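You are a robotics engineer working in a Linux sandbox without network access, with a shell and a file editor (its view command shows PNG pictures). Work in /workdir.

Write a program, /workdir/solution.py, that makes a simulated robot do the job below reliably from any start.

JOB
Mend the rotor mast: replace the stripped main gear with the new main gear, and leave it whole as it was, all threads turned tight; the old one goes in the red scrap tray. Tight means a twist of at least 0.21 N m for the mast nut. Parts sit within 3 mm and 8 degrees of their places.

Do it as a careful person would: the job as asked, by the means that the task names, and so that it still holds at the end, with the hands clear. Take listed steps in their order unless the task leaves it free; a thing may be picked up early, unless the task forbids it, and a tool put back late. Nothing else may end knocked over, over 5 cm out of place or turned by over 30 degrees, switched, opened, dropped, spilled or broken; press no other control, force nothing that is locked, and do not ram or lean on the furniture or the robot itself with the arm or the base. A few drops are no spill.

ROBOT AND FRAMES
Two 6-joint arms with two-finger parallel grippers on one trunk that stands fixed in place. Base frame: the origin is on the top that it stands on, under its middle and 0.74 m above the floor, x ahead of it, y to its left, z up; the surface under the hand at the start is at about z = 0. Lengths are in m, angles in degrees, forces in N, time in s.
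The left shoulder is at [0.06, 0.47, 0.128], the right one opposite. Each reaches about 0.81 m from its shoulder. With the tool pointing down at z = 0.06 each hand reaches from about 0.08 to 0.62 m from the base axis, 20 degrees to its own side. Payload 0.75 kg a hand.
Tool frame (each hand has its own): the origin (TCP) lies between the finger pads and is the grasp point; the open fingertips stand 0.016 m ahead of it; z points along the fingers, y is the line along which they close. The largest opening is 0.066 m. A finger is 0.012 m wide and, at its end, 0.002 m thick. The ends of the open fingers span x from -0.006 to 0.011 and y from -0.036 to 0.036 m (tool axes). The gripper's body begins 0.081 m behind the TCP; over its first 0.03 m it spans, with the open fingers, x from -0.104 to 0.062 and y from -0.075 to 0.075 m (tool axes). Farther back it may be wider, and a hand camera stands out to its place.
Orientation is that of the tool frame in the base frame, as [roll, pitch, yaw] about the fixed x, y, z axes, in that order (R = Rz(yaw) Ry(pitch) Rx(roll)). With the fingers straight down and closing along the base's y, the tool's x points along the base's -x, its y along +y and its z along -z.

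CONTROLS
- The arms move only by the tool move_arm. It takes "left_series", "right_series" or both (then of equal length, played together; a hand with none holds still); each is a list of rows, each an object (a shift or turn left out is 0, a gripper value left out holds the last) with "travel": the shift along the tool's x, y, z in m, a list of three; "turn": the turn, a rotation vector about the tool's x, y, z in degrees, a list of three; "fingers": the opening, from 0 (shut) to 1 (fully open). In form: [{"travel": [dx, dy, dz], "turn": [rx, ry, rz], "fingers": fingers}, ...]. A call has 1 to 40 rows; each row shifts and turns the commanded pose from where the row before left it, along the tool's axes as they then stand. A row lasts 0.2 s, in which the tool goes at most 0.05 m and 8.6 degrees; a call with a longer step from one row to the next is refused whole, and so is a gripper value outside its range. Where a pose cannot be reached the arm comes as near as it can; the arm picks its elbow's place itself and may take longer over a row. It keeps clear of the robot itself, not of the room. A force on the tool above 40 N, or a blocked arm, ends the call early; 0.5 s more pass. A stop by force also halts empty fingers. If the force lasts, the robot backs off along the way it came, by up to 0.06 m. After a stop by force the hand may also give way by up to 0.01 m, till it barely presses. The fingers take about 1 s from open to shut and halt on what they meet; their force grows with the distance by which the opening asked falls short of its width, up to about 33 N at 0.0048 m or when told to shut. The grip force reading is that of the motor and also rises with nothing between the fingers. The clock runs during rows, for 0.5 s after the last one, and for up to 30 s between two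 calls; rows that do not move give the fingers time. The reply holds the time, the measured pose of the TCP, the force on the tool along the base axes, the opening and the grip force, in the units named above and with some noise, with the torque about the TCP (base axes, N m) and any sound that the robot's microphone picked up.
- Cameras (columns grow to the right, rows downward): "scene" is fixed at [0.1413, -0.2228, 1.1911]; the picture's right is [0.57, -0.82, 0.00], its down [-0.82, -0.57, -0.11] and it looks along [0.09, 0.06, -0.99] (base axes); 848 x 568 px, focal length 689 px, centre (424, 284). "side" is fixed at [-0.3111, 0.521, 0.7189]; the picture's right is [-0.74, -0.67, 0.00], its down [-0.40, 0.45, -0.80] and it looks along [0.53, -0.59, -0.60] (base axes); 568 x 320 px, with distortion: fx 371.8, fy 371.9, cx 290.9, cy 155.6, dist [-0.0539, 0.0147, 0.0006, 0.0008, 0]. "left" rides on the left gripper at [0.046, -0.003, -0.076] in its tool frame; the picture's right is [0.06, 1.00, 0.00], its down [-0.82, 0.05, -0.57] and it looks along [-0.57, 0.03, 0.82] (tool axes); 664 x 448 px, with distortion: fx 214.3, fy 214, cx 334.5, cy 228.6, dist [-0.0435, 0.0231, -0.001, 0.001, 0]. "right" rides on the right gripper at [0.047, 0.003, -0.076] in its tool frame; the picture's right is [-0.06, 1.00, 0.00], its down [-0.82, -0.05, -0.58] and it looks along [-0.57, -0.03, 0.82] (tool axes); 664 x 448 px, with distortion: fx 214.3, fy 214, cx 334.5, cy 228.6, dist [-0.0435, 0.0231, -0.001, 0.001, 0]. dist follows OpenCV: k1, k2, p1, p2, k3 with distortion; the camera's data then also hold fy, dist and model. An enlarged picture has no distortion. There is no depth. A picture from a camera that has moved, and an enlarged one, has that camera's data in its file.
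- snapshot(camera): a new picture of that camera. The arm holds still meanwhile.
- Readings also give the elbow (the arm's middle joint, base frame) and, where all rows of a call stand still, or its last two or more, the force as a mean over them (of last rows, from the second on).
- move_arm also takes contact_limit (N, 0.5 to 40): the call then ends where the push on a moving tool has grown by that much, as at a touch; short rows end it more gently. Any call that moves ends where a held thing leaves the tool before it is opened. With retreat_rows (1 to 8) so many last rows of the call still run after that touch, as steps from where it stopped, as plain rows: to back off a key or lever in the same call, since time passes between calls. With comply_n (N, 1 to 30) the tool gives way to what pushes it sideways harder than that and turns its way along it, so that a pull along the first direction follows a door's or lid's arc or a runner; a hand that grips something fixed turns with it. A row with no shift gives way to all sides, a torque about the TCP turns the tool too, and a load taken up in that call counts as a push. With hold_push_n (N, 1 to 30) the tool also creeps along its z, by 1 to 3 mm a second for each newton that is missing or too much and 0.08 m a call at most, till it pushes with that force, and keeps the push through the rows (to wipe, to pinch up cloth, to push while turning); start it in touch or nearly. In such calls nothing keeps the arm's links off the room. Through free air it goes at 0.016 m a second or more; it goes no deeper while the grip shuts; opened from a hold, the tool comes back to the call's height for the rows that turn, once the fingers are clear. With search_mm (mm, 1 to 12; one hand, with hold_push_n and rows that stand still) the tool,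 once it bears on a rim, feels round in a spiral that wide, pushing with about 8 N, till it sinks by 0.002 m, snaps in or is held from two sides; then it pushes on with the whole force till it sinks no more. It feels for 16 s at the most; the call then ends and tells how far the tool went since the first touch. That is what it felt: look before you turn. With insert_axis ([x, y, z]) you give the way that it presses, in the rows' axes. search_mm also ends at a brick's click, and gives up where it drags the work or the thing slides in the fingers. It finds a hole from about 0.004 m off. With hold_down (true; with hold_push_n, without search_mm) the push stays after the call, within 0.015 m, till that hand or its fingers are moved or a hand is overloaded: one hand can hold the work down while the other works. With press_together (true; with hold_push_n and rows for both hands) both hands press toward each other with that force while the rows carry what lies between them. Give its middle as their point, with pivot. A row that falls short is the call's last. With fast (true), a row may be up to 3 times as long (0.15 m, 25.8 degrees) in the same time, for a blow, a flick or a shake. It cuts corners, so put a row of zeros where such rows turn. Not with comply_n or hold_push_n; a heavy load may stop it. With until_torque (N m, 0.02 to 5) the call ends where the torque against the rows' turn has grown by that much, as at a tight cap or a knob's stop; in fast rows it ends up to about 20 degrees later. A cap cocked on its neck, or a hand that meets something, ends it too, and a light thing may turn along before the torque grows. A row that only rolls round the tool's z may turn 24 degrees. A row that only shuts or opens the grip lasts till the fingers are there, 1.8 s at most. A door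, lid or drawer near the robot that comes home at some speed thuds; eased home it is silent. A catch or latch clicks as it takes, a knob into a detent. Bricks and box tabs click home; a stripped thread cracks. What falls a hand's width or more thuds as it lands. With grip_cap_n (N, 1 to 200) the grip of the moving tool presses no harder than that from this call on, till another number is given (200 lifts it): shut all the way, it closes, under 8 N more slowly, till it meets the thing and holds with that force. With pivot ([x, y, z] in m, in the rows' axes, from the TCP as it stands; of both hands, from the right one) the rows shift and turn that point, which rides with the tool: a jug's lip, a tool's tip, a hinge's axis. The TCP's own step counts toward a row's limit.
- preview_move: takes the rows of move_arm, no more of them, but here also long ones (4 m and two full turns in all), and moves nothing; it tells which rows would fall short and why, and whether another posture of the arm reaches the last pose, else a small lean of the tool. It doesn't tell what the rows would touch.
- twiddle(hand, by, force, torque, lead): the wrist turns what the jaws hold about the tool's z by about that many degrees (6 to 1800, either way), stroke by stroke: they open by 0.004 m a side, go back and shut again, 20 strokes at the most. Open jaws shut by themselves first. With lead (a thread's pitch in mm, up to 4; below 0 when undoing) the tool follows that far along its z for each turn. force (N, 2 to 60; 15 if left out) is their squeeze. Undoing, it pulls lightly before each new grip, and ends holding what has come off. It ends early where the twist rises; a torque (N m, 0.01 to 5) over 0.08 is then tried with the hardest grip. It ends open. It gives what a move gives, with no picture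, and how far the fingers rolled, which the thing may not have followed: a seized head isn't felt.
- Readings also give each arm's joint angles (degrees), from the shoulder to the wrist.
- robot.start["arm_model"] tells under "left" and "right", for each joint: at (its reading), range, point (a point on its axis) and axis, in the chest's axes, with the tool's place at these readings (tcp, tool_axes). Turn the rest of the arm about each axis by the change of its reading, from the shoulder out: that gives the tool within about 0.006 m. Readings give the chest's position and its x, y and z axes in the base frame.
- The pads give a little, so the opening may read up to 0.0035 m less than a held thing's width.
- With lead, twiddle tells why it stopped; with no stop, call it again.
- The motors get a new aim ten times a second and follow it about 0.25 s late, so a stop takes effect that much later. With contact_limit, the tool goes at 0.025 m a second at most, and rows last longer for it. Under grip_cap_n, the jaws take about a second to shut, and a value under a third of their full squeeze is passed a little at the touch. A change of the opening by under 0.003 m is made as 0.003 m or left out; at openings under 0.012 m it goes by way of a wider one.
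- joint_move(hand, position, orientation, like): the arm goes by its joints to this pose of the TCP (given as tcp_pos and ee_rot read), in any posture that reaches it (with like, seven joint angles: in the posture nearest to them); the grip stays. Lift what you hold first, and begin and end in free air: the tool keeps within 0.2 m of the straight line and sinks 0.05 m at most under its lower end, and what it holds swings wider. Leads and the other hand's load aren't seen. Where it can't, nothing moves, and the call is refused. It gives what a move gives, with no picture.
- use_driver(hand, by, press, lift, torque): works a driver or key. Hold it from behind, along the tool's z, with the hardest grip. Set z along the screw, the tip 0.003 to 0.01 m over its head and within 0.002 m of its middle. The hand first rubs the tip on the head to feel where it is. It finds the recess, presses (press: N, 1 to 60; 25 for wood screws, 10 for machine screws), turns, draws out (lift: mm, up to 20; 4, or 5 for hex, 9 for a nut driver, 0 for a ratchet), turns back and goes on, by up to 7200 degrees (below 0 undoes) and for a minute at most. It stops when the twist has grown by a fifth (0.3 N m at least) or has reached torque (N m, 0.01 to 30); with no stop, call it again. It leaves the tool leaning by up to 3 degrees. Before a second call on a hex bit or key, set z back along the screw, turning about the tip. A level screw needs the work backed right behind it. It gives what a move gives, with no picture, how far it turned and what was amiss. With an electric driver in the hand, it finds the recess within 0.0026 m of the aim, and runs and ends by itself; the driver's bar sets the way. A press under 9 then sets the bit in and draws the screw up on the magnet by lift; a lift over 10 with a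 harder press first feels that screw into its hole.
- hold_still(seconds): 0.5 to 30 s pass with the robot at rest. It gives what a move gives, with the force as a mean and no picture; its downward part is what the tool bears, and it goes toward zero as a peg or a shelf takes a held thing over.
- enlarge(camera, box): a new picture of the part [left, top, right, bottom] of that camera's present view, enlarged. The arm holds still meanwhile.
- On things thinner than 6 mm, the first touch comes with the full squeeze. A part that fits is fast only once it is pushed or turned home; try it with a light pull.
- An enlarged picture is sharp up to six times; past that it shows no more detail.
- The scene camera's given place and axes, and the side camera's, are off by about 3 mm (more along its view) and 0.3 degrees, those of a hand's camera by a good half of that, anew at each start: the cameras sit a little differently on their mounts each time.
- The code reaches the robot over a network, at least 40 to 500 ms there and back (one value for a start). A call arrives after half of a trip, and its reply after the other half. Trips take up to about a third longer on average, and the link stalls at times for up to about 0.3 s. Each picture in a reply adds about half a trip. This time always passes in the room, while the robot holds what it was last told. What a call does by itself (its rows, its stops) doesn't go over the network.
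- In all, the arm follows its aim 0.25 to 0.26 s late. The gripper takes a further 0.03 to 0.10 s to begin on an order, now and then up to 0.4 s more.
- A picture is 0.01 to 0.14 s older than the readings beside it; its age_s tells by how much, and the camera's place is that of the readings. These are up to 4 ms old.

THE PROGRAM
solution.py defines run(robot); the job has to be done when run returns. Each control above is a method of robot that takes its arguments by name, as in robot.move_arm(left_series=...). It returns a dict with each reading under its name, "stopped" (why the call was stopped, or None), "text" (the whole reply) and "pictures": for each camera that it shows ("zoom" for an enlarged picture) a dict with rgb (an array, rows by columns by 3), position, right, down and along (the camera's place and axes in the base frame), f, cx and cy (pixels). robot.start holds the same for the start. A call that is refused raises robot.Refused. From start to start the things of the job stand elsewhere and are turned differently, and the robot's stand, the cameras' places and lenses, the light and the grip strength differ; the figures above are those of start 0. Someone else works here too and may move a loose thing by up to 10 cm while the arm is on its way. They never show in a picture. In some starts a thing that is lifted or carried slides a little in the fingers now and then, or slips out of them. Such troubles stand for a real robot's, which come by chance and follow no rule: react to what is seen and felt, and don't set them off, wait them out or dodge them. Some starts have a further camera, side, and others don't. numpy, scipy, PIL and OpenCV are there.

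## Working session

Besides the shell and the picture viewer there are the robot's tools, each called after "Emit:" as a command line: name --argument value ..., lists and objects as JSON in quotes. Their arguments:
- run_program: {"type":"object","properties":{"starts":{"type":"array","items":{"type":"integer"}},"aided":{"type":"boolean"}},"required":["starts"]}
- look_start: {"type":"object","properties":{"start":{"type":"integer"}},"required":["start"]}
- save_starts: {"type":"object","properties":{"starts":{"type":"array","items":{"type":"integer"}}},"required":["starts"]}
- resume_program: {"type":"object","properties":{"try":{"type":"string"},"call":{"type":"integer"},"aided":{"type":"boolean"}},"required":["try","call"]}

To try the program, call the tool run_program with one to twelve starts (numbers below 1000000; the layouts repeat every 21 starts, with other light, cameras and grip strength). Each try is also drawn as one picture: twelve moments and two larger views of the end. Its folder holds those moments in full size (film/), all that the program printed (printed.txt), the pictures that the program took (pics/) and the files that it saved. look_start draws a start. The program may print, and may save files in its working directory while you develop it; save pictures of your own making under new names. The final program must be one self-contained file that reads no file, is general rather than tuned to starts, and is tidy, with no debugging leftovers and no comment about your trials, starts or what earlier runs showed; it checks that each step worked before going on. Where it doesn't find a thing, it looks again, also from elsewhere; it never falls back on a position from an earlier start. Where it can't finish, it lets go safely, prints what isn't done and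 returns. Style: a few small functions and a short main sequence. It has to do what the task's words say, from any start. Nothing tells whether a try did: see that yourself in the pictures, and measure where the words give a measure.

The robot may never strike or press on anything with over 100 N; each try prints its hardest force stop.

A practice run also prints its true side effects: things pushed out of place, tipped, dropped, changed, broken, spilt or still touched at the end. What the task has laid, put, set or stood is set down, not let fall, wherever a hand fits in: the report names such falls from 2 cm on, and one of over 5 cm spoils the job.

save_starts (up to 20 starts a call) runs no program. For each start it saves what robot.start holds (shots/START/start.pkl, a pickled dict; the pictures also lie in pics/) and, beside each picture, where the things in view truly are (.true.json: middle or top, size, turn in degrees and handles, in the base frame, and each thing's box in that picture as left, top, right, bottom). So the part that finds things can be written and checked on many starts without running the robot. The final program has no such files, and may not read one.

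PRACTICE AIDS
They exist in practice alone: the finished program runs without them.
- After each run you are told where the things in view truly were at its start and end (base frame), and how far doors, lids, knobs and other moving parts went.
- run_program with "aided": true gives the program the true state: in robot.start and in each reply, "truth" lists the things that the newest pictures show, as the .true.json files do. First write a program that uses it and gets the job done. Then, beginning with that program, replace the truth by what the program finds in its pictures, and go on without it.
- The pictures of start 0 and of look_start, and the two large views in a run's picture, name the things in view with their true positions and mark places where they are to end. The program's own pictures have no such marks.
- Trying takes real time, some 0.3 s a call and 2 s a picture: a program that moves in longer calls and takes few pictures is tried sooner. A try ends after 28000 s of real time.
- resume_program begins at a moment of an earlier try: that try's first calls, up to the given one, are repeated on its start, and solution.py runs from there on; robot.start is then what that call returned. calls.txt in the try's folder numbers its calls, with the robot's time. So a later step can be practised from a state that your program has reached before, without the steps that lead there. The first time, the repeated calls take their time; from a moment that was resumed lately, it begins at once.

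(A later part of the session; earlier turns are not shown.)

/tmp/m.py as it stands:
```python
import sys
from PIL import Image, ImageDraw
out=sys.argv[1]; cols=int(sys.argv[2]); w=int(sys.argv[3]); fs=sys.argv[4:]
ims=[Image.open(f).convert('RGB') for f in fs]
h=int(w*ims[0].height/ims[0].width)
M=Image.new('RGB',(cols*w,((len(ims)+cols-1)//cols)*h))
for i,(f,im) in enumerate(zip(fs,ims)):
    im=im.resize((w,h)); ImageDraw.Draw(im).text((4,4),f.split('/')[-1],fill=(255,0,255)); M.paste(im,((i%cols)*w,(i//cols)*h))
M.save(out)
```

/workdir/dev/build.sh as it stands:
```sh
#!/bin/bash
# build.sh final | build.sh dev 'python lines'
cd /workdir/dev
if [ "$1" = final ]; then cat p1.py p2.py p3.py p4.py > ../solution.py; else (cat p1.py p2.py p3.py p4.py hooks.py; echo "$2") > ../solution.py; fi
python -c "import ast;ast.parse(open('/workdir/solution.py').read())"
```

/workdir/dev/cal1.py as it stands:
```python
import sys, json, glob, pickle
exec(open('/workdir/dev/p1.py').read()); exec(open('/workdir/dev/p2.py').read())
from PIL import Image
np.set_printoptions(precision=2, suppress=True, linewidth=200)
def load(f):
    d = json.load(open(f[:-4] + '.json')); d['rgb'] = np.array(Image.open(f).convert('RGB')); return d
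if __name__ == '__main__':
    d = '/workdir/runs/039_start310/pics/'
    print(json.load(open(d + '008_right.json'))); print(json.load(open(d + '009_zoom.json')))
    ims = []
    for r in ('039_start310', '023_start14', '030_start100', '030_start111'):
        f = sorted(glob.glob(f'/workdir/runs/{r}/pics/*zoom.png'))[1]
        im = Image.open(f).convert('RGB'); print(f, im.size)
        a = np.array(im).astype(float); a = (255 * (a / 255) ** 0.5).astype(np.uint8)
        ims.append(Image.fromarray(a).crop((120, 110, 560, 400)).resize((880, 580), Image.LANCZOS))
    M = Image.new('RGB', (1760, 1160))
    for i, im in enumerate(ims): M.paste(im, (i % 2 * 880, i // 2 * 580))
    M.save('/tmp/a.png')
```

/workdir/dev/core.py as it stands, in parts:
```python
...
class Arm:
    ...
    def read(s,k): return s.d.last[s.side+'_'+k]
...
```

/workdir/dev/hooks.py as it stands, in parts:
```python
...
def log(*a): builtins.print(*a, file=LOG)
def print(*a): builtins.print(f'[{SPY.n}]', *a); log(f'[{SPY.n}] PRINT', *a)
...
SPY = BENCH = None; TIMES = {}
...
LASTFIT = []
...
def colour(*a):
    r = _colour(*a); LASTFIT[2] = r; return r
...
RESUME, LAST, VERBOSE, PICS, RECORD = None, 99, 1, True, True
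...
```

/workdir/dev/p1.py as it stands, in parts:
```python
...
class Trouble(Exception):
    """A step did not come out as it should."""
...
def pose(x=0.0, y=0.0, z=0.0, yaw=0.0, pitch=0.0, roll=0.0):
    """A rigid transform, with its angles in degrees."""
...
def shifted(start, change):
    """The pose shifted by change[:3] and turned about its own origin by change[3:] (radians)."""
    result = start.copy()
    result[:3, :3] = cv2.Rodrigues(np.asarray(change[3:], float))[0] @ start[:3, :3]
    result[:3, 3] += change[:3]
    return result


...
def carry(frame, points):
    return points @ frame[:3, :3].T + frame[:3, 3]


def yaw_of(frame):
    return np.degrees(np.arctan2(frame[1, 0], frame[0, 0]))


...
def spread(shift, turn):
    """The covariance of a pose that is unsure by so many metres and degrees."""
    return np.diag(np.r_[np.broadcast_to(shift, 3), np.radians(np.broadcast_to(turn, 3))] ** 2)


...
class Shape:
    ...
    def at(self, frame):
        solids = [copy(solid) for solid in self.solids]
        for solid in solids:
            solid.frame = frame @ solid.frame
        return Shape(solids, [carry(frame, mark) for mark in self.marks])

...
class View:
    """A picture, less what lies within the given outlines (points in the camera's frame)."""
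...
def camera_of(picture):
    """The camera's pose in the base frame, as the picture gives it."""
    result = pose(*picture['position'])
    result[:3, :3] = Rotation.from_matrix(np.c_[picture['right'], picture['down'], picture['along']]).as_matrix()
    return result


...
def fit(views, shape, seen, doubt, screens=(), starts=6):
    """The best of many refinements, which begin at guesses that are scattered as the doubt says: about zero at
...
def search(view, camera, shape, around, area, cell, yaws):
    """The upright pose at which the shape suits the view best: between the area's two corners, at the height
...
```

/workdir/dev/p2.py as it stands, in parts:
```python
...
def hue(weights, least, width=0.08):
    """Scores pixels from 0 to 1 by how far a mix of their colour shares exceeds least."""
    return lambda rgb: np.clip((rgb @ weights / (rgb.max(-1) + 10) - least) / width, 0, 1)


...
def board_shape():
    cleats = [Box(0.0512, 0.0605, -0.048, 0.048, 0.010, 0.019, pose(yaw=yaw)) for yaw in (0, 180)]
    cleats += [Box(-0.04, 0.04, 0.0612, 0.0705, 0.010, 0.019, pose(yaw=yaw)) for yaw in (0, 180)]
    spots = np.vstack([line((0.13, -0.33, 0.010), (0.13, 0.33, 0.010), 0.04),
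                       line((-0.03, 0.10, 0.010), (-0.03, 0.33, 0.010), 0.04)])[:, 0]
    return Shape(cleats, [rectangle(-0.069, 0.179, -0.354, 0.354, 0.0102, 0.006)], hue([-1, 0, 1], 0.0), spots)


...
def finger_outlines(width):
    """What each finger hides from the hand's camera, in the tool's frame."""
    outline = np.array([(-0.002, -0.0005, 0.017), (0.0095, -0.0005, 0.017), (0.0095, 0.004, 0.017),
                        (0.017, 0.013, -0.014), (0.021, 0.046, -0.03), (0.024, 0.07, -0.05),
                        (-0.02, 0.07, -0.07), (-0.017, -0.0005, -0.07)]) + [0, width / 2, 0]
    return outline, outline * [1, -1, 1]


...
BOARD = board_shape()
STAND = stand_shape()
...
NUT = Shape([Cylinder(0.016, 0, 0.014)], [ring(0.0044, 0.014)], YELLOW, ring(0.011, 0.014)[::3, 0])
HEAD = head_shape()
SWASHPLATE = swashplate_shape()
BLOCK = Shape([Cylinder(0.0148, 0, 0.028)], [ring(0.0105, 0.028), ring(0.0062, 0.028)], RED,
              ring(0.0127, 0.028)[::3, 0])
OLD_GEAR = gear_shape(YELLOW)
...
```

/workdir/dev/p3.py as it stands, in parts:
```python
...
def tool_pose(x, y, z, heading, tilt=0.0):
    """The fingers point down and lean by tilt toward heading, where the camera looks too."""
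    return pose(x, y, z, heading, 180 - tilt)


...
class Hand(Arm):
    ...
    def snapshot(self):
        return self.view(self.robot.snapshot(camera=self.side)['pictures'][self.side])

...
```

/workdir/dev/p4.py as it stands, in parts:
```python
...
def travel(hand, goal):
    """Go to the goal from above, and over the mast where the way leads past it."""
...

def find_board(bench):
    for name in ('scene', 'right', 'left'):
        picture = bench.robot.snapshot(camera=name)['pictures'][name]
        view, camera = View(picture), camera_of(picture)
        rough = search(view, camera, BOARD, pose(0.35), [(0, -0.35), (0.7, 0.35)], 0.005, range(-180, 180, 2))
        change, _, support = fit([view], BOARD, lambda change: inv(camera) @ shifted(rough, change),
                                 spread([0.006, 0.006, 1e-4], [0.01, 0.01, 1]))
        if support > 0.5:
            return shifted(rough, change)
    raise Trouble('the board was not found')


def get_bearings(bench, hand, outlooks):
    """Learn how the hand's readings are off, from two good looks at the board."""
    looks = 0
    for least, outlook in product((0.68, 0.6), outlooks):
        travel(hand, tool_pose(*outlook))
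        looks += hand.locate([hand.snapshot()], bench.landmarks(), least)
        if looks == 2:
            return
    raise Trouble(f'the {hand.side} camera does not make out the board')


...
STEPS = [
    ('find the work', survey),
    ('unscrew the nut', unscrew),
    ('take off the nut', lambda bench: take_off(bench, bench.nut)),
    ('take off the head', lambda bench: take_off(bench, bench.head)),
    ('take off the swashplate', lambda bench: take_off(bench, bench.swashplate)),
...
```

View /tmp/a.png

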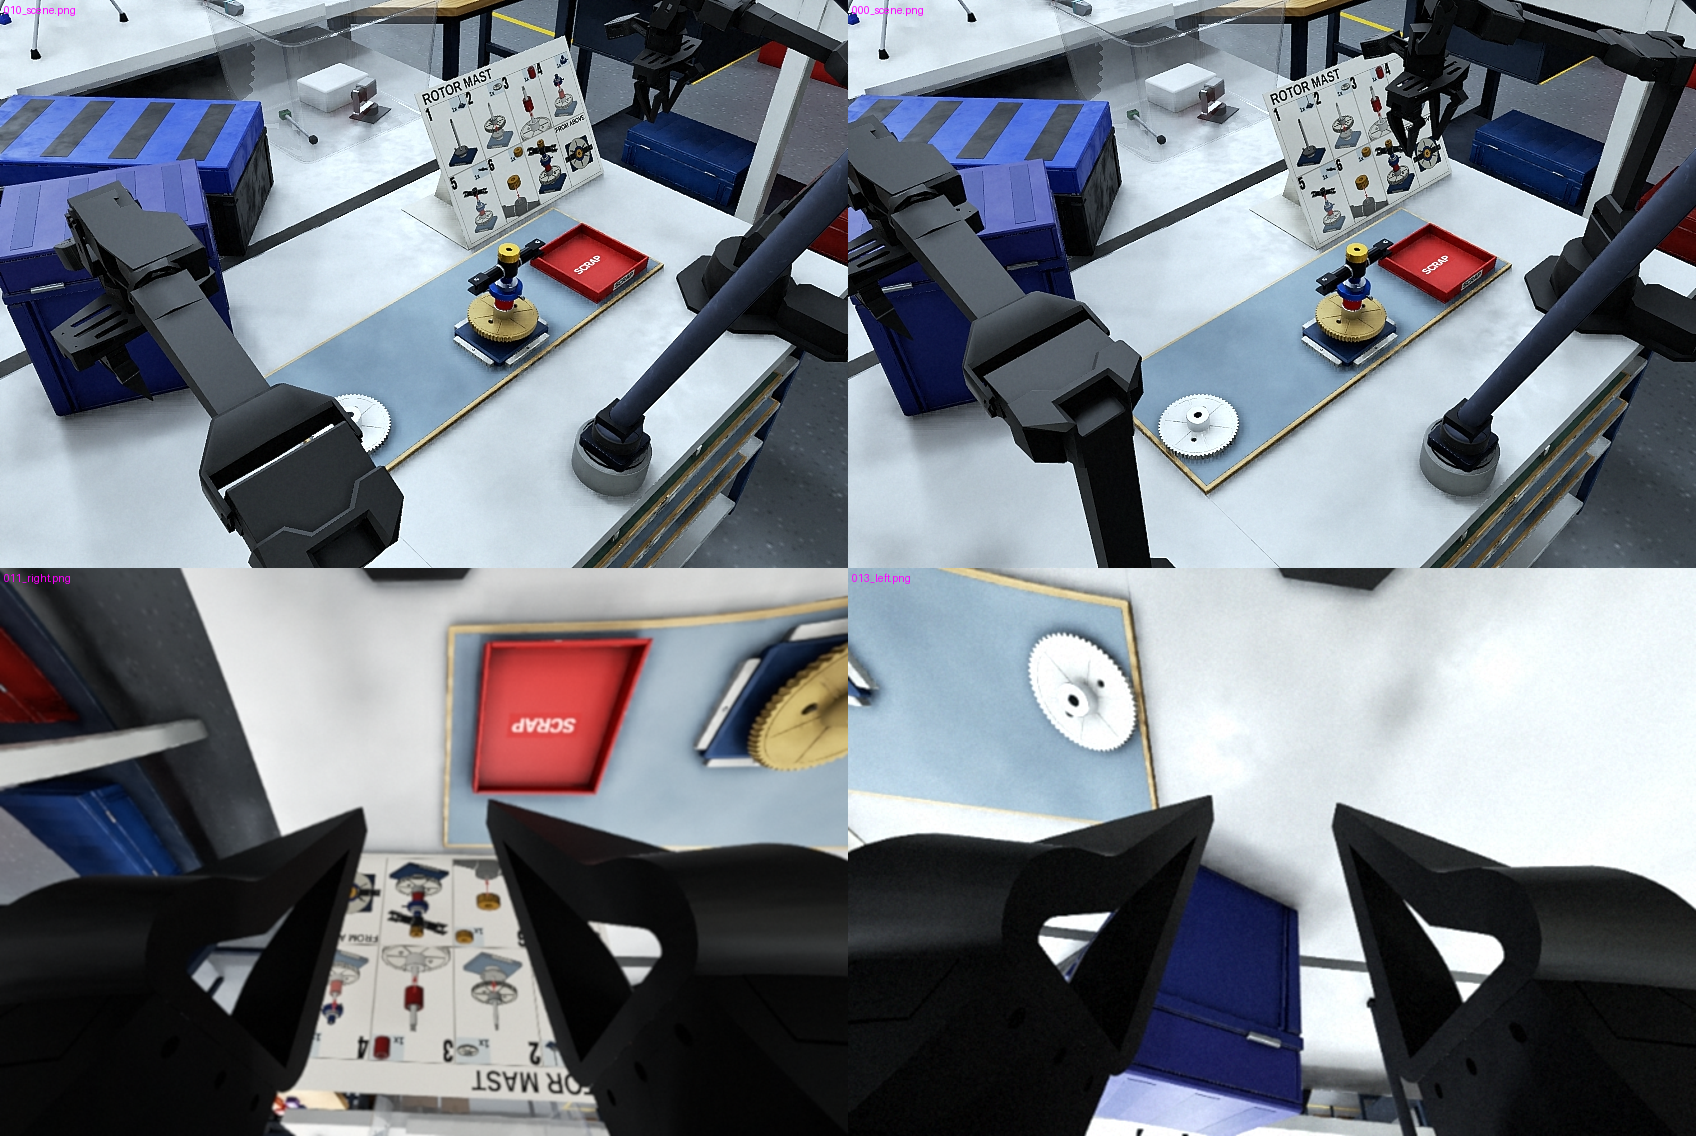

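```bash
cd /workdir/dev; cat > fb1.py <<'E'
from cal1 import *
import os
def board(picture, shape=BOARD, screens=()):
    view, camera = View(picture), camera_of(picture)
    rough = search(view, camera, BOARD, pose(0.35), [(0, -0.35), (0.7, 0.35)], 0.005, range(-180, 180, 2))
    change, _, support = fit([view], shape, lambda change: inv(camera) @ shifted(rough, change), spread([0.006, 0.006, 1e-4], [0.01, 0.01, 1]))
    p = shifted(rough, change)
    return p, support, view.colour(BOARD, inv(camera) @ p)
def D(p): return f'({p[0,3]*1000:.0f} {p[1,3]*1000:.0f} y{yaw_of(p):.1f})'
if __name__ == '__main__':
    d = '/workdir/runs/041_start400/pics/'
    for f in ('000_scene', '010_scene', '000_side', '011_right', '013_left', '000_right', '000_left'):
        p, s, c = board(load(d + f + '.png')); print(f, D(p), round(s, 2), round(c, 2))
    seen = set()
    for d in sorted(glob.glob('/workdir/runs/0[234][0-9]_start*')):
        n = int(d.split('/')[-1][:3]); st = int(d.split('start')[1])
        if n not in (22, 23, 28, 30, 31, 38, 41) or st in seen: continue
        seen.add(st); f = sorted(glob.glob(d + '/pics/*scene.png'))[1]; pic = load(f)
        p, s, c = board(pic); print(st, 'cam', np.array(pic['position']), 'f', pic['f'], D(p), round(s, 2), round(c, 2), flush=True)
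E
time python fb1.py
```

```text
000_scene (283 -327 y3.9) 0.4 0.95
010_scene (283 -327 y3.9) 0.4 0.95
000_side (276 -78 y-0.8) 0.63 0.93
011_right (277 -313 y-0.9) 0.26 0.7
013_left (273 248 y-11.5) 0.21 0.82
000_right (268 -72 y-2.4) 0.53 1.0
000_left (616 140 y22.8) 0.15 0.89
0 cam [ 0.14 -0.22  1.19] f 688.8 (270 -85 y-0.0) 0.89 0.82
10 cam [0.19 0.05 1.26] f 679.4 (267 -79 y0.0) 0.94 1.0
11 cam [-0.05 -0.03  1.25] f 630.2 (267 -77 y0.4) 0.9 0.96
15 cam [0.6  0.09 1.55] f 780.3 (271 -34 y-0.1) 0.86 1.0
17 cam [0.24 0.14 1.25] f 780.3 (269 -78 y-0.0) 0.86 0.89
19 cam [0.11 0.   1.18] f 490.0 (273 -81 y0.0) 0.91 0.99
2 cam [-0.05 -0.12  1.49] f 780.3 (264 -69 y-0.0) 0.88 0.9
3 cam [-0.04 -0.27  1.13] f 764.8 (268 -79 y0.0) 0.86 1.0
5 cam [-0.01 -0.09  1.22] f 654.4 (261 -75 y0.3) 0.88 1.0
6 cam [ 0.   -0.02  1.23] f 621.0 (266 -87 y0.2) 0.87 0.78
8 cam [-0.17 -0.07  1.53] f 780.3 (266 -87 y0.1) 0.9 0.99
9 cam [-0.02 -0.14  1.22] f 642.6 (269 -77 y-0.1) 0.85 0.91
12 cam [-0.2   0.11  1.53] f 780.3 (269 -81 y-0.2) 0.85 0.91
13 cam [-0.12 -0.06  1.2 ] f 664.4 (269 -75 y-0.2) 0.87 0.96
14 cam [-0.12 -0.22  1.56] f 780.3 (276 -75 y0.1) 0.88 0.9
16 cam [-0.06 -0.14  1.21] f 663.0 (268 -82 y0.1) 0.9 1.0
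18 cam [-0.22  0.13  1.55] f 780.3 (267 -82 y0.1) 0.88 0.46
22 cam [-0.11 -0.16  1.13] f 780.3 (269 -78 y-0.1) 0.86 0.95
24 cam [-0.03 -0.18  1.21] f 780.3 (267 -86 y0.1) 0.89 1.0
25 cam [0.1  0.01 1.26] f 627.0 (266 -80 y0.2) 0.89 0.81
28 cam [-0.05  0.14  1.23] f 690.2 (269 -80 y-0.2) 0.86 0.96
31 cam [-0.12  0.08  1.18] f 732.0 (274 -89 y0.2) 0.79 1.0
36 cam [-0.01 -0.28  1.11] f 767.0 (273 -31 y-0.3) 0.82 1.0
50 cam [-0.16 -0.17  1.52] f 780.3 (278 -77 y0.1) 0.91 0.87
20 cam [-0.02  0.08  1.21] f 690.8 (266 -73 y0.2) 0.86 0.9
43 cam [ 0.47 -0.16  1.59] f 780.3 (267 -83 y-0.1) 0.84 0.96
44 cam [-0.04 -0.2   1.21] f 638.5 (271 -79 y-0.2) 0.91 0.95
45 cam [ 0.4  -0.17  1.6 ] f 780.3 (273 -84 y0.0) 0.92 1.0
47 cam [-0.04  0.05  1.21] f 686.4 (270 -79 y0.4) 0.9 1.0
48 cam [-0.1  -0.25  1.17] f 736.1 (263 -70 y-0.0) 0.85 0.95
53 cam [ 0.08 -0.14  1.28] f 570.5 (267 -81 y0.2) 0.82 0.96
57 cam [ 0.45 -0.2   1.22] f 711.7 (276 -31 y-0.1) 0.92 1.0
59 cam [-0.05  0.16  1.2 ] f 758.3 (263 -76 y-0.1) 0.86 0.9
61 cam [ 0.08 -0.08  1.26] f 584.2 (268 -79 y0.1) 0.87 0.96
70 cam [-0.28 -0.14  1.53] f 780.3 (270 -86 y0.3) 0.85 0.95
78 cam [-0.01 -0.29  1.11] f 766.4 (274 -30 y-0.1) 0.81 1.0
100 cam [0.13 0.1  1.25] f 626.2 (271 -83 y0.1) 0.89 1.0
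101 cam [-0.08  0.07  1.2 ] f 665.4 (270 -79 y-0.1) 0.81 0.9
102 cam [ 0.33 -0.18  1.27] f 780.3 (265 -77 y0.1) 0.85 0.94
103 cam [-0.06 -0.24  1.21] f 749.9 (270 -83 y0.2) 0.85 0.95
104 cam [-0.02 -0.03  1.22] f 679.5 (270 -77 y-0.1) 0.87 0.9
105 cam [-0.1  -0.04  1.57] f 780.3 (273 -76 y0.2) 0.88 0.95
106 cam [0.25 0.01 1.18] f 552.4 (266 -89 y-0.2) 0.91 0.95
107 cam [ 0.13 -0.19  1.24] f 621.2 (277 -82 y0.0) 0.92 0.9
108 cam [-0.22 -0.25  1.44] f 780.3 (274 -74 y0.0) 0.87 0.83
109 cam [-0.24 -0.15  1.53] f 780.3 (271 -82 y-0.1) 0.92 0.91
110 cam [0.3  0.11 1.25] f 600.7 (272 -80 y0.0) 0.87 1.0
111 cam [-0.09 -0.28  1.17] f 724.4 (271 -77 y-0.0) 0.74 0.98
200 cam [ 0.11 -0.06  1.28] f 609.5 (276 -83 y0.1) 0.87 0.95
201 cam [-0.06 -0.12  1.21] f 682.2 (269 -80 y0.2) 0.87 0.91
202 cam [-0.03 -0.18  1.22] f 780.3 (266 -86 y0.2) 0.83 0.95
203 cam [-0.16  0.26  1.53] f 780.3 (271 -74 y-0.1) 0.87 0.91
204 cam [0.09 0.12 1.23] f 734.3 (271 -32 y0.3) 0.92 1.0
205 cam [ 0.08 -0.04  1.25] f 611.5 (267 -79 y0.5) 0.82 1.0
206 cam [-0.17 -0.25  1.53] f 780.3 (264 -77 y-0.1) 0.86 0.91
207 cam [-0.1  -0.21  1.22] f 683.9 (278 -74 y0.2) 0.87 0.9
208 cam [0.15 0.17 1.61] f 760.4 (273 -82 y0.0) 0.92 0.98
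209 cam [ 0.1  -0.01  1.17] f 490.6 (273 -80 y-0.3) 0.92 0.92
210 cam [-0.14 -0.1   1.5 ] f 780.3 (272 -73 y0.2) 0.89 0.78
211 cam [-0.28 -0.12  1.51] f 780.3 (275 -66 y0.1) 0.86 0.95
300 cam [-0.16  0.16  1.53] f 780.3 (277 -75 y-0.0) 0.87 0.86
301 cam [-0.07 -0.    1.24] f 638.9 (275 -73 y0.0) 0.86 0.96
302 cam [-0.26  0.06  1.49] f 780.3 (273 -74 y-0.3) 0.82 1.0
303 cam [-0.2  -0.2   1.53] f 780.3 (271 -86 y-0.1) 0.85 0.96
304 cam [-0.24  0.06  1.52] f 780.3 (272 -81 y0.1) 0.88 1.0
305 cam [0.08 0.02 1.28] f 627.3 (273 -80 y0.3) 0.89 0.94
306 cam [-0.   -0.09  1.23] f 649.4 (270 -80 y0.0) 0.83 0.86
307 cam [0.07 0.19 1.22] f 582.1 (269 -82 y0.0) 0.9 0.91
308 cam [-0.03  0.12  1.22] f 745.4 (271 -86 y0.2) 0.76 0.9
309 cam [-0.03 -0.16  1.12] f 780.3 (279 -34 y0.0) 0.82 1.0
310 cam [-0.07 -0.17  1.11] f 780.3 (273 -82 y-0.0) 0.88 1.0
311 cam [-0.05  0.07  1.22] f 652.9 (268 -81 y0.3) 0.8 0.9
400 cam [-0.29  0.62  0.82] f 741.0 (283 -327 y3.9) 0.4 0.95
401 cam [ 0.03 -0.06  1.24] f 638.5 (265 -72 y-0.1) 0.89 0.93
402 cam [-0.16 -0.21  1.54] f 780.3 (273 -82 y-0.0) 0.89 1.0
403 cam [-0.08 -0.25  1.19] f 696.4 (268 -86 y0.0) 0.85 0.9
404 cam [-0.    0.07  1.22] f 708.9 (274 -70 y0.0) 0.86 1.0
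405 cam [-0.16  0.05  1.54] f 780.3 (267 -74 y-0.1) 0.87 0.96
406 cam [-0.03  0.12  1.24] f 689.1 (261 -85 y-0.1) 0.82 0.95
407 cam [-0.19 -0.27  1.5 ] f 780.3 (267 -75 y0.1) 0.89 0.98
408 cam [-0.03 -0.21  1.21] f 780.3 (273 -77 y-0.0) 0.87 0.68
409 cam [-0.18 -0.04  1.54] f 780.3 (276 -80 y0.1) 0.89 1.0
410 cam [-0.2   0.01  1.49] f 780.3 (256 -79 y-0.1) 0.88 0.96
411 cam [-0.   -0.35  1.18] f 780.3 (263 -84 y-0.1) 0.79 0.94
real	8m7.710s
user	8m0.284s
sys	0m1.197s
```

```bash
cd /workdir/dev; cat > fb2.py <<'E'
from cal1 import *
exec(open('/workdir/dev/p3.py').read())
import os, time
STACK = BOARD + STAND + OLD_GEAR.at(pose(z=.046)) + BLOCK.at(pose(z=.074)) + SWASHPLATE.at(pose(z=.102)) + HEAD.at(pose(z=.138)) + NUT.at(pose(z=.167))
def board(picture, doubt=spread([0.006, 0.006, 1e-4], [0.01, 0.01, 1])):
    view, camera = View(picture), camera_of(picture)
    gear = search(view, camera, OLD_GEAR, pose(0.35, z=0.046), [(0, -0.35), (0.7, 0.35)], 0.003, [0])
    area = gear[:2, 3] + [[-0.02], [0.02]]
    rough = search(view, camera, BOARD, pose(*gear[:2, 3]), area, 0.004, range(-180, 180, 2))
    change, _, support = fit([view], STACK, lambda change: inv(camera) @ shifted(rough, change), doubt)
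    return shifted(rough, change), support, gear
def D(p): return f'({p[0,3]*1000:.0f} {p[1,3]*1000:.0f} y{yaw_of(p):.1f})'
def cases():
    seen = set()
    for d in sorted(glob.glob('/workdir/runs/0[234][0-9]_start*'))[::-1]:
        n = int(d.split('/')[-1][:3]); st = int(d.split('start')[1])
        if n not in (22, 23, 28, 30, 31, 38, 41) or st in seen: continue
        seen.add(st); yield st, d
def true_y(st): return -0.03 if st % 21 == 15 else -0.08
def one(a):
    st, d = a; out = []
    for tag, f in (('rest', sorted(glob.glob(d + '/pics/*scene.png'))[1]), ('start', d + '/pics/000_scene.png'), ('side', d + '/pics/000_side.png')):
        if not os.path.exists(f): continue
        pic = load(f); p, s, g = board(pic)
        ok = norm(p[:2, 3] - [0.27, true_y(st)]) < 0.025 and abs(yaw_of(p)) < 1.5
        out.append((st, tag, ok, round(s, 2), D(p), D(g), np.array(pic['position'])))
    return out
if __name__ == '__main__':
    from multiprocessing import Pool
    cv2.setNumThreads(1)
    with Pool(2) as pool: R = sum(pool.map(one, list(cases())), [])
    for tag in ('rest', 'start', 'side'):
        r = [x for x in R if x[1] == tag]
        print(tag, len(r), 'ok', sum(x[2] for x in r), 'support of ok', np.percentile([x[3] for x in r if x[2]], [0, 5, 50, 100]))
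        for x in r:
            if not x[2] or x[3] < 0.55 or x[0] == 400: print('   ', *x)
    print(np.array([x[6] for x in R if x[1] == 'side']).round(2).tolist())
E
time OMP_NUM_THREADS=1 OPENBLAS_NUM_THREADS=1 python fb2.py
```

```text
rest 84 ok 84 support of ok [0.77 0.78 0.82 0.87]
    400 rest True 0.8 (271 -75 y0.0) (270 -74 y0.0) [-0.29  0.62  0.82]
start 84 ok 84 support of ok [0.54 0.74 0.79 0.85]
    400 start True 0.82 (271 -76 y0.0) (270 -74 y0.0) [-0.29  0.62  0.82]
    0 start True 0.54 (270 -92 y-0.0) (270 -83 y0.0) [ 0.14 -0.22  1.19]
side 84 ok 80 support of ok [0.6  0.68 0.75 0.82]
    408 side False 0.72 (268 -78 y1.6) (267 -77 y0.0) [-0.66  0.76  0.92]
    404 side False 0.47 (266 -80 y-158.2) (267 -80 y0.0) [-0.12  0.78  0.74]
    400 side True 0.74 (277 -77 y1.0) (276 -77 y0.0) [1.34 0.26 1.02]
    44 side False 0.57 (277 -84 y-5.7) (276 -83 y0.0) [-0.23  0.65  0.84]
    11 side False 0.7 (263 -75 y-2.3) (264 -74 y0.0) [-0.3   0.71  0.77]
[[-0.2, 0.68, 0.84], [-0.27, 0.45, 0.85], [-0.31, 0.5, 0.91], [-0.66, 0.76, 0.92], [-0.37, 0.8, 1.11], [-0.2, 0.77, 0.76], [-0.34, -0.8, 1.22], [-0.12, 0.78, 0.74], [0.98, 0.44, 1.3], [-0.7, -1.16, 1.24], [-0.14, 0.66, 0.89], [1.34, 0.26, 1.02], [-0.57, -0.83, 1.02], [1.22, 0.38, 0.89], [-0.34, -0.76, 1.2], [1.27, 0.43, 1.05], [-0.36, 0.57, 0.81], [-0.3, 0.63, 0.81], [-0.43, -0.94, 1.1], [-0.18, 0.62, 0.9], [-0.36, 0.68, 1.25], [-0.61, -1.1, 1.35], [-0.34, 1.06, 0.9], [-0.75, -1.13, 1.23], [-0.36, -0.94, 1.11], [-0.21, 0.55, 0.78], [-0.36, -1.09, 1.49], [-0.1, -0.57, 1.07], [-0.2, 0.72, 0.81], [-0.03, 0.65, 0.96], [-0.39, -0.92, 1.08], [-0.5, 0.79, 1.05], [-0.3, 0.64, 0.8], [-0.17, 0.6, 0.93], [-0.39, 0.56, 0.8], [-0.74, 0.71, 0.94], [-0.08, 0.61, 0.95], [-0.26, 0.56, 0.89], [-0.51, 0.83, 1.01], [0.88, -1.07,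 0.89], [-0.26, 0.72, 0.71], [-0.3, 0.74, 1.06], [-0.33, 0.65, 0.72], [-0.15, 0.54, 0.99], [-0.47, 1.01, 1.52], [-0.57, 0.9, 0.89], [-0.3, 0.67, 0.76], [-0.42, -0.94, 1.04], [-0.22, 0.38, 0.84], [-0.4, 0.88, 1.08], [-0.15, 0.56, 1.01], [-0.27, 0.79, 1.22], [-0.37, -0.99, 1.0], [-0.54, 0.58, 1.24], [-0.61, -0.84, 0.96], [0.68, 0.76, 0.74], [-0.16, 0.61, 0.92], [-0.23, 0.65, 0.84], [-0.31, 0.56, 1.35], [-0.3, 0.67, 0.75], [-0.39, 0.77, 1.12], [-0.44, 0.71, 0.89], [-0.3, 0.76, 1.22], [-0.34, 0.64, 0.8], [-0.59, 0.69, 1.07], [-0.34, 0.59, 0.8], [-0.34, -0.79, 1.21], [-0.23, -0.67, 0.94], [-0.35, -1.14, 1.51], [-0.37, 0.57, 0.81], [-0.19, -0.85, 1.27], [-0.14, 0.79, 0.74], [-0.35, 0.53, 0.86], [-0.31, 0.66, 0.72], [-0.26, 0.6, 1.34], [-0.12, 0.78, 0.74], [-0.21, 0.56, 0.7], [-0.41, -0.89, 1.05], [-0.29, -0.68, 0.84], [-0.26, 1.02, 0.98], [-0.33, -0.63, 0.83], [-0.3, 0.71, 0.77], [-0.4, 0.69, 1.2], [-0.31, 0.52, 0.72]]
real	3m59.326s
user	6m28.904s
sys	0m3.851s
```

```bash
cd /workdir/dev; cat > fb3.py <<'E'
from fb2 import *
MAST = STAND + OLD_GEAR.at(pose(z=.046)) + BLOCK.at(pose(z=.074)) + SWASHPLATE.at(pose(z=.102)) + HEAD.at(pose(z=.138)) + NUT.at(pose(z=.167))
def one(a):
    st, tag, f = a; picture = load(f); out = []
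    view, camera = View(picture), camera_of(picture)
    gear = search(view, camera, OLD_GEAR, pose(0.35, z=0.046), [(0, -0.35), (0.7, 0.35)], 0.003, [0])
    area = gear[:2, 3] + [[-0.015], [0.015]]
    for kind, yaws in (('all', range(-180, 180, 2)), ('wrong', list(range(-180, -10, 2)) + list(range(10, 180, 2)))):
        rough = search(view, camera, BOARD, pose(*gear[:2, 3]), area, 0.003, yaws)
        for name, shape, doubt, starts in (('board', BOARD, spread([0.005, 0.005, 0.003], [0.2, 0.2, 2]), 12), ('stack', STACK, spread([0.005, 0.005, 0.003], [0.2, 0.2, 2]), 12), ('board0', BOARD, spread([0.005, 0.005, 1e-4], [0.01, 0.01, 2]), 12)):
            change, _, support = fit([view], shape, lambda change: inv(camera) @ shifted(rough, change), doubt, starts=starts)
            p = shifted(rough, change)
            out.append((st, tag, kind, name, support, yaw_of(p), yaw_of(rough), norm(p[:2, 3] - [0.27, true_y(st)]), view.colour(BOARD, inv(camera) @ p)))
    return out
if __name__ == '__main__':
    from multiprocessing import Pool
    cv2.setNumThreads(1); jobs = []
    for k, (st, d) in enumerate(cases()):
        jobs.append((st, 'side', d + '/pics/000_side.png'))
        if k % 4 == 0 or st == 400: jobs.append((st, 'rest', sorted(glob.glob(d + '/pics/*scene.png'))[1]))
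    with Pool(2) as pool: R = sum(pool.map(one, jobs), [])
    pickle.dump(R, open('/tmp/fb3.pkl', 'wb'))
    for tag in ('rest', 'side'):
      for name in ('board', 'board0', 'stack'):
        r = [x for x in R if x[1] == tag and x[3] == name]
        good = [x for x in r if x[2] == 'all']; bad = [x for x in r if x[2] == 'wrong' and abs(x[5]) > 4]
        print(tag, name, 'yaw err', np.percentile([abs(x[5]) for x in good], [50, 90, 97, 100]), 'support', np.percentile([x[4] for x in good], [0, 5, 20, 50]), 'wrong support', np.percentile([x[4] for x in bad], [50, 90, 100]))
        for x in good:
            if abs(x[5]) > 1.2 or x[0] == 400: print('    ', x[0], np.array(x[4:]))
E
time OMP_NUM_THREADS=1 OPENBLAS_NUM_THREADS=1 python fb3.py
```

```text
rest board yaw err [0.09 0.2  0.26 0.27] support [0.78 0.83 0.87 0.89] wrong support [0.39 0.39 0.39]
     400 [0.78 0.1  0.   0.01 0.87]
rest board0 yaw err [0.08 0.21 0.28 0.33] support [0.74 0.77 0.81 0.86] wrong support [0.37 0.37 0.37]
     400 [0.77 0.01 0.   0.   0.87]
rest stack yaw err [0.08 0.24 0.25 0.25] support [0.8  0.8  0.82 0.83] wrong support [0.54 0.54 0.54]
     400 [0.8  0.05 0.   0.   0.87]
side board yaw err [  0.17   0.63   1.26 167.93] support [0.29 0.63 0.68 0.73] wrong support [0.44 0.52 0.56]
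     404 [   0.29 -167.93 -168.      0.01    0.1 ]
     400 [0.7  1.3  0.   0.01 0.91]
     106 [0.72 1.21 0.   0.   0.76]
     44 [  0.37 -86.05 -84.     0.02   0.07]
side board0 yaw err [  0.19   0.69   1.28 167.92] support [0.3  0.62 0.69 0.73] wrong support [0.44 0.52 0.57]
     404 [   0.3  -167.92 -168.      0.01    0.1 ]
     400 [0.7  1.32 0.   0.01 0.9 ]
     106 [0.71 1.25 0.   0.   0.75]
     44 [  0.37 -85.95 -84.     0.02   0.07]
side stack yaw err [  0.15   0.71   1.14 168.59] support [0.48 0.63 0.72 0.75] wrong support [0.55 0.62 0.68]
     404 [   0.5  -168.59 -168.      0.      0.1 ]
     400 [0.74 1.06 0.   0.   0.92]
     44 [  0.48 -84.68 -84.     0.01   0.06]
real	4m55.721s
user	9m12.886s
sys	0m2.800s
```

```bash
cd /workdir/runs; python /tmp/m.py /tmp/a.png 2 760 041_start404/pics/000_side.png 028_start44/pics/000_side.png 022_start11/pics/000_side.png 041_start408/pics/000_side.png
```

```text
(no output)
```

View /tmp/a.png

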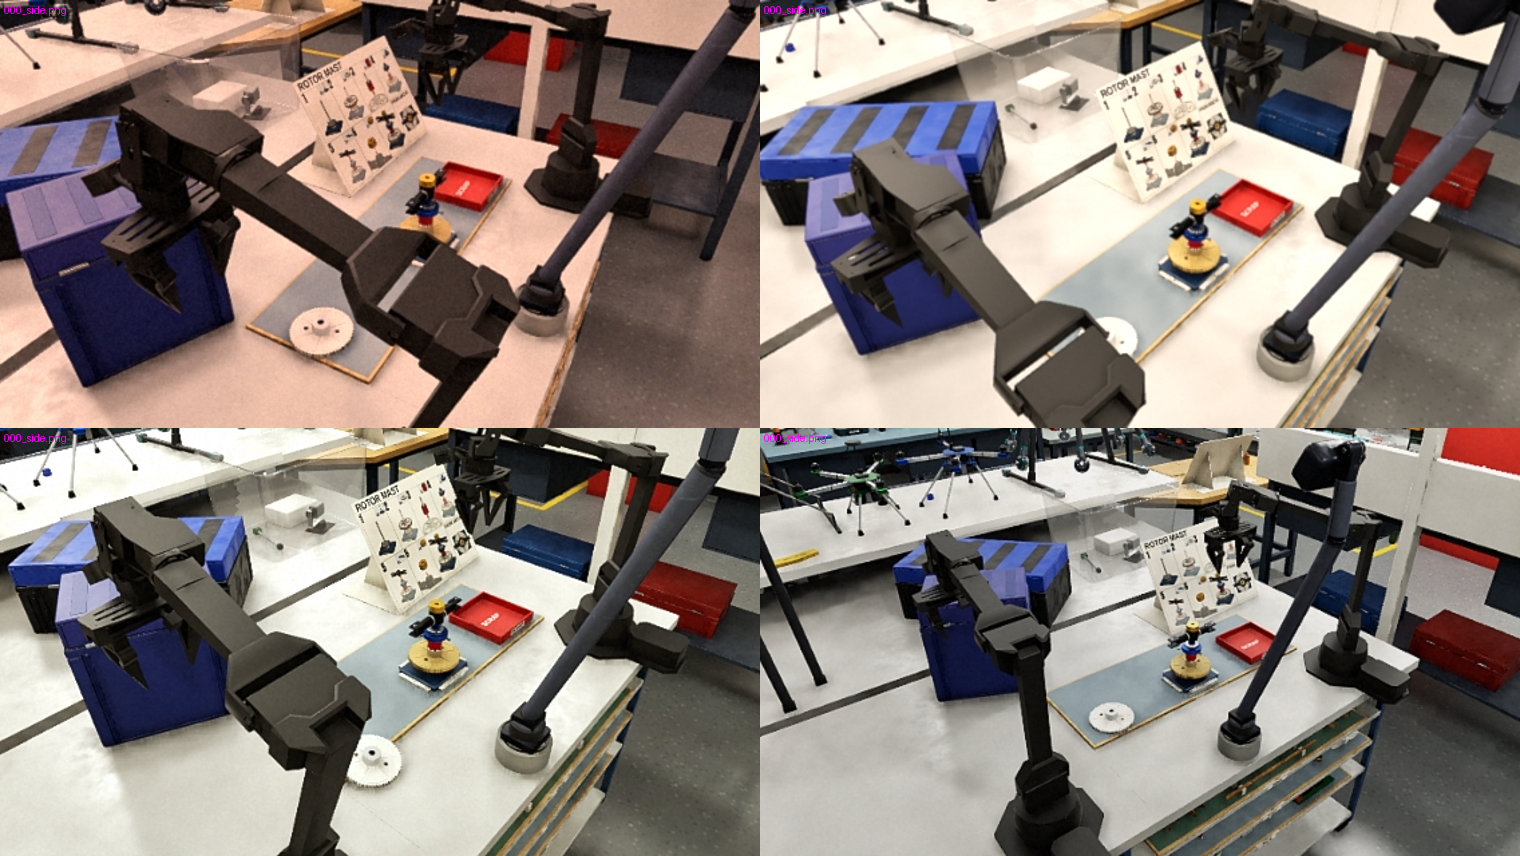

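```bash
cd /workdir/dev; python - <<'E'
def sub(f, a, b):
    s = open(f).read(); assert s.count(a) == 1, (f, a, s.count(a)); open(f, 'w').write(s.replace(a, b))
s = open('p4.py').read()
a = s[s.index('def find_board(bench):'):s.index('def get_bearings')]
sub('p4.py', a, '''def wide_views(robot, hand):
    """Views of the whole table, each with its camera's pose and by how many degrees that may be off."""
    for name in ('scene', 'side'):
        if name in robot.start['pictures']:
            for picture in (robot.snapshot(camera=name)['pictures'][name], robot.start['pictures'][name]):
                yield View(picture), camera_of(picture), 0.2
    for y in (-0.12, -0.22, 0.0):
        travel(hand, inv(hand.board) @ tool_pose(0.36, y, 0.3, 0))
        yield hand.snapshot(), hand.board @ hand.camera(), 3


def find_board(bench):
    """The board's pose in the base frame: the stripped gear tells where it is, and its edges how it is turned."""
    for view, camera, lean in wide_views(bench.robot, bench.right):
        gear = search(view, camera, OLD_GEAR, pose(0.35, z=bench.old_gear.seat), [(0, -0.35), (0.7, 0.35)], 0.003, [0])
        area = gear[:2, 3] + [[-0.015], [0.015]]
        rough = search(view, camera, BOARD, pose(*gear[:2, 3]), area, 0.003, range(-180, 180, 2))
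        change, _, support = fit([view], BOARD, lambda change: inv(camera) @ shifted(rough, change),
                                 spread(0.005, [lean, lean, 2]), starts=30)
        if support > 0.6:
            board = shifted(rough, change)
            level = pose(yaw=yaw_of(board))
            return pose(*(camera[:3, 3] - carry(level @ inv(board), camera[:3, 3]))[:2]) @ level
    raise Trouble('the board was not found')


''')
sub('p2.py', "hue([-1, 0, 1], 0.0), spots)", "hue([-1, 0, 1], -0.4, 0.7), spots)")
E
grep -n "BOARD\b" p?.py; cat > fb4.py <<'E'
from fb2 import *
exec(open('/workdir/dev/p4.py').read())
class B: robot = right = None; old_gear = type('g', (), dict(seat=0.046))
LAST = []
_fit = fit
def fit(*a, **k):
    r = _fit(*a, **k); LAST[:] = [r[2]]; return r
def one(a):
    global wide_views
    st, tag, f = a; picture = load(f); camera = camera_of(picture); view, lean = View(picture), 0.2
    if tag == 'right':
        eye = pose(0.0465, 0.0028, -0.0758); eye[:3, :3] = Rotation.from_euler('xyz', [-35.1, 0, 93.45], degrees=True).as_matrix()
        view, lean = View(picture, [carry(inv(eye), o) for o in finger_outlines(0.066)]), 3
    wide_views = lambda *a: [(view, camera, lean)]
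    t = time.time()
    try: p = find_board(B); e = np.r_[(p[:2, 3] - [0.27, true_y(st)]) * 1000, yaw_of(p)]
    except Trouble: e = None
    return st, tag, LAST[0], e, time.time() - t
if __name__ == '__main__':
    from multiprocessing import Pool
    cv2.setNumThreads(1); jobs = []
    for k, (st, d) in enumerate(cases()):
        jobs += [(st, 'side', d + '/pics/000_side.png'), (st, 'rest', sorted(glob.glob(d + '/pics/*scene.png'))[1])]
        if k % 2: jobs += [(st, 'right', d + '/pics/000_right.png')]
    with Pool(2) as pool: R = pool.map(one, jobs)
    for tag in ('rest', 'side', 'right'):
        r = [x for x in R if x[1] == tag]; E = np.array([x[3] for x in r if x[3] is not None])
        print(tag, len(r), 'found', len(E), 'support', np.percentile([x[2] for x in r], [0, 5, 50]), 'mean', E.mean(0), 'sd', E.std(0), 'max', abs(E).max(0), 'cpu', np.mean([x[4] for x in r]).round(1))
        for x in r:
            if x[3] is None or x[0] == 400: print('   ', *x)
E
time OMP_NUM_THREADS=1 OPENBLAS_NUM_THREADS=1 python fb4.py
```

```text
p2.py:87:BOARD = board_shape()
p4.py:80:                    for part in self.things if part.on_mast() and part is not without), BOARD + STAND)
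p4.py:206:        rough = search(view, camera, BOARD, pose(*gear[:2, 3]), area, 0.003, range(-180, 180, 2))
p4.py:207:        change, _, support = fit([view], BOARD, lambda change: inv(camera) @ shifted(rough, change),
rest 84 found 84 support [0.78 0.86 0.89] mean [0.25 0.49 0.04] sd [3.59 3.07 0.15] max [10.87  9.33  0.53] cpu 1.5
    400 rest 0.7768085050305625 [0.06 3.16 0.1 ] 1.2266206741333008
side 84 found 81 support [0.53 0.64 0.74] mean [0.83 0.09 0.04] sd [3.53 3.92 0.35] max [11.95  9.53  1.32] cpu 1.5
    404 side 0.5770887171914112 None 1.6873018741607666
    400 side 0.6969263418297625 [6.27 1.7  1.32] 1.1474123001098633
    209 side 0.5805352660073517 None 1.1070268154144287
    5 side 0.5317999550028227 None 1.6482563018798828
right 42 found 40 support [0.55 0.63 0.8 ] mean [ 1.   -2.18  0.14] sd [9.62 3.31 2.96] max [18.95 10.58  6.72] cpu 1.3
    400 right 0.5476806361417083 None 1.0415053367614746
    5 right 0.5975147809360286 None 1.5836482048034668
real	2m36.882s
user	5m3.979s
sys	0m1.324s
```

```bash
cd /workdir/dev; cat > fb5.py <<'E'
from fb4 import *
if __name__ == '__main__':
    from multiprocessing import Pool
    jobs = [(st, 'right', d + '/pics/000_right.png') for k, (st, d) in enumerate(cases()) if k % 2]
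    with Pool(2) as pool: R = pool.map(one, jobs)
    for x in sorted([x for x in R if x[3] is not None], key=lambda x: -abs(x[3][2]))[:10]: print(x[0], x[3])
E
OMP_NUM_THREADS=1 python fb5.py
cat > /tmp/opt.py <<'E'
VERBOSE=1; PICS=False
_wide = wide_views
def wide_views(robot, hand):
    global FORCE
    oblique = robot.start['pictures']['scene']['position'][2] < 1.0
    for v in _wide(robot, hand):
        if oblique or v[2] > 1: yield v
    FORCE = 0
_fb = find_board
def find_board(b):
    r = _fb(b); log(f'[{SPY.n}] BOARD s{LASTFIT[0]:.2f} {D(r)}'); return r
_survey = survey
def survey2(b):
    global FORCE
    _survey(b); FORCE = int(b.robot.start['pictures']['scene']['position'][2] < 1.0)
STEPS[0] = ('find the work', survey2)
E
./build.sh dev "$(cat /tmp/opt.py)"
```

```text
20 [-15.32  -4.89   6.72]
104 [-18.08  -7.82   6.6 ]
0 [10.99 -3.03 -5.78]
210 [ 8.21 -4.39 -5.77]
202 [18.95  1.8  -3.75]
44 [-9.86 -2.13  3.57]
36 [14.84 -1.21 -3.55]
204 [11.22 -3.84 -3.52]
308 [-8.28 -4.56  3.39]
2 [-3.11 -2.94  3.39]
```

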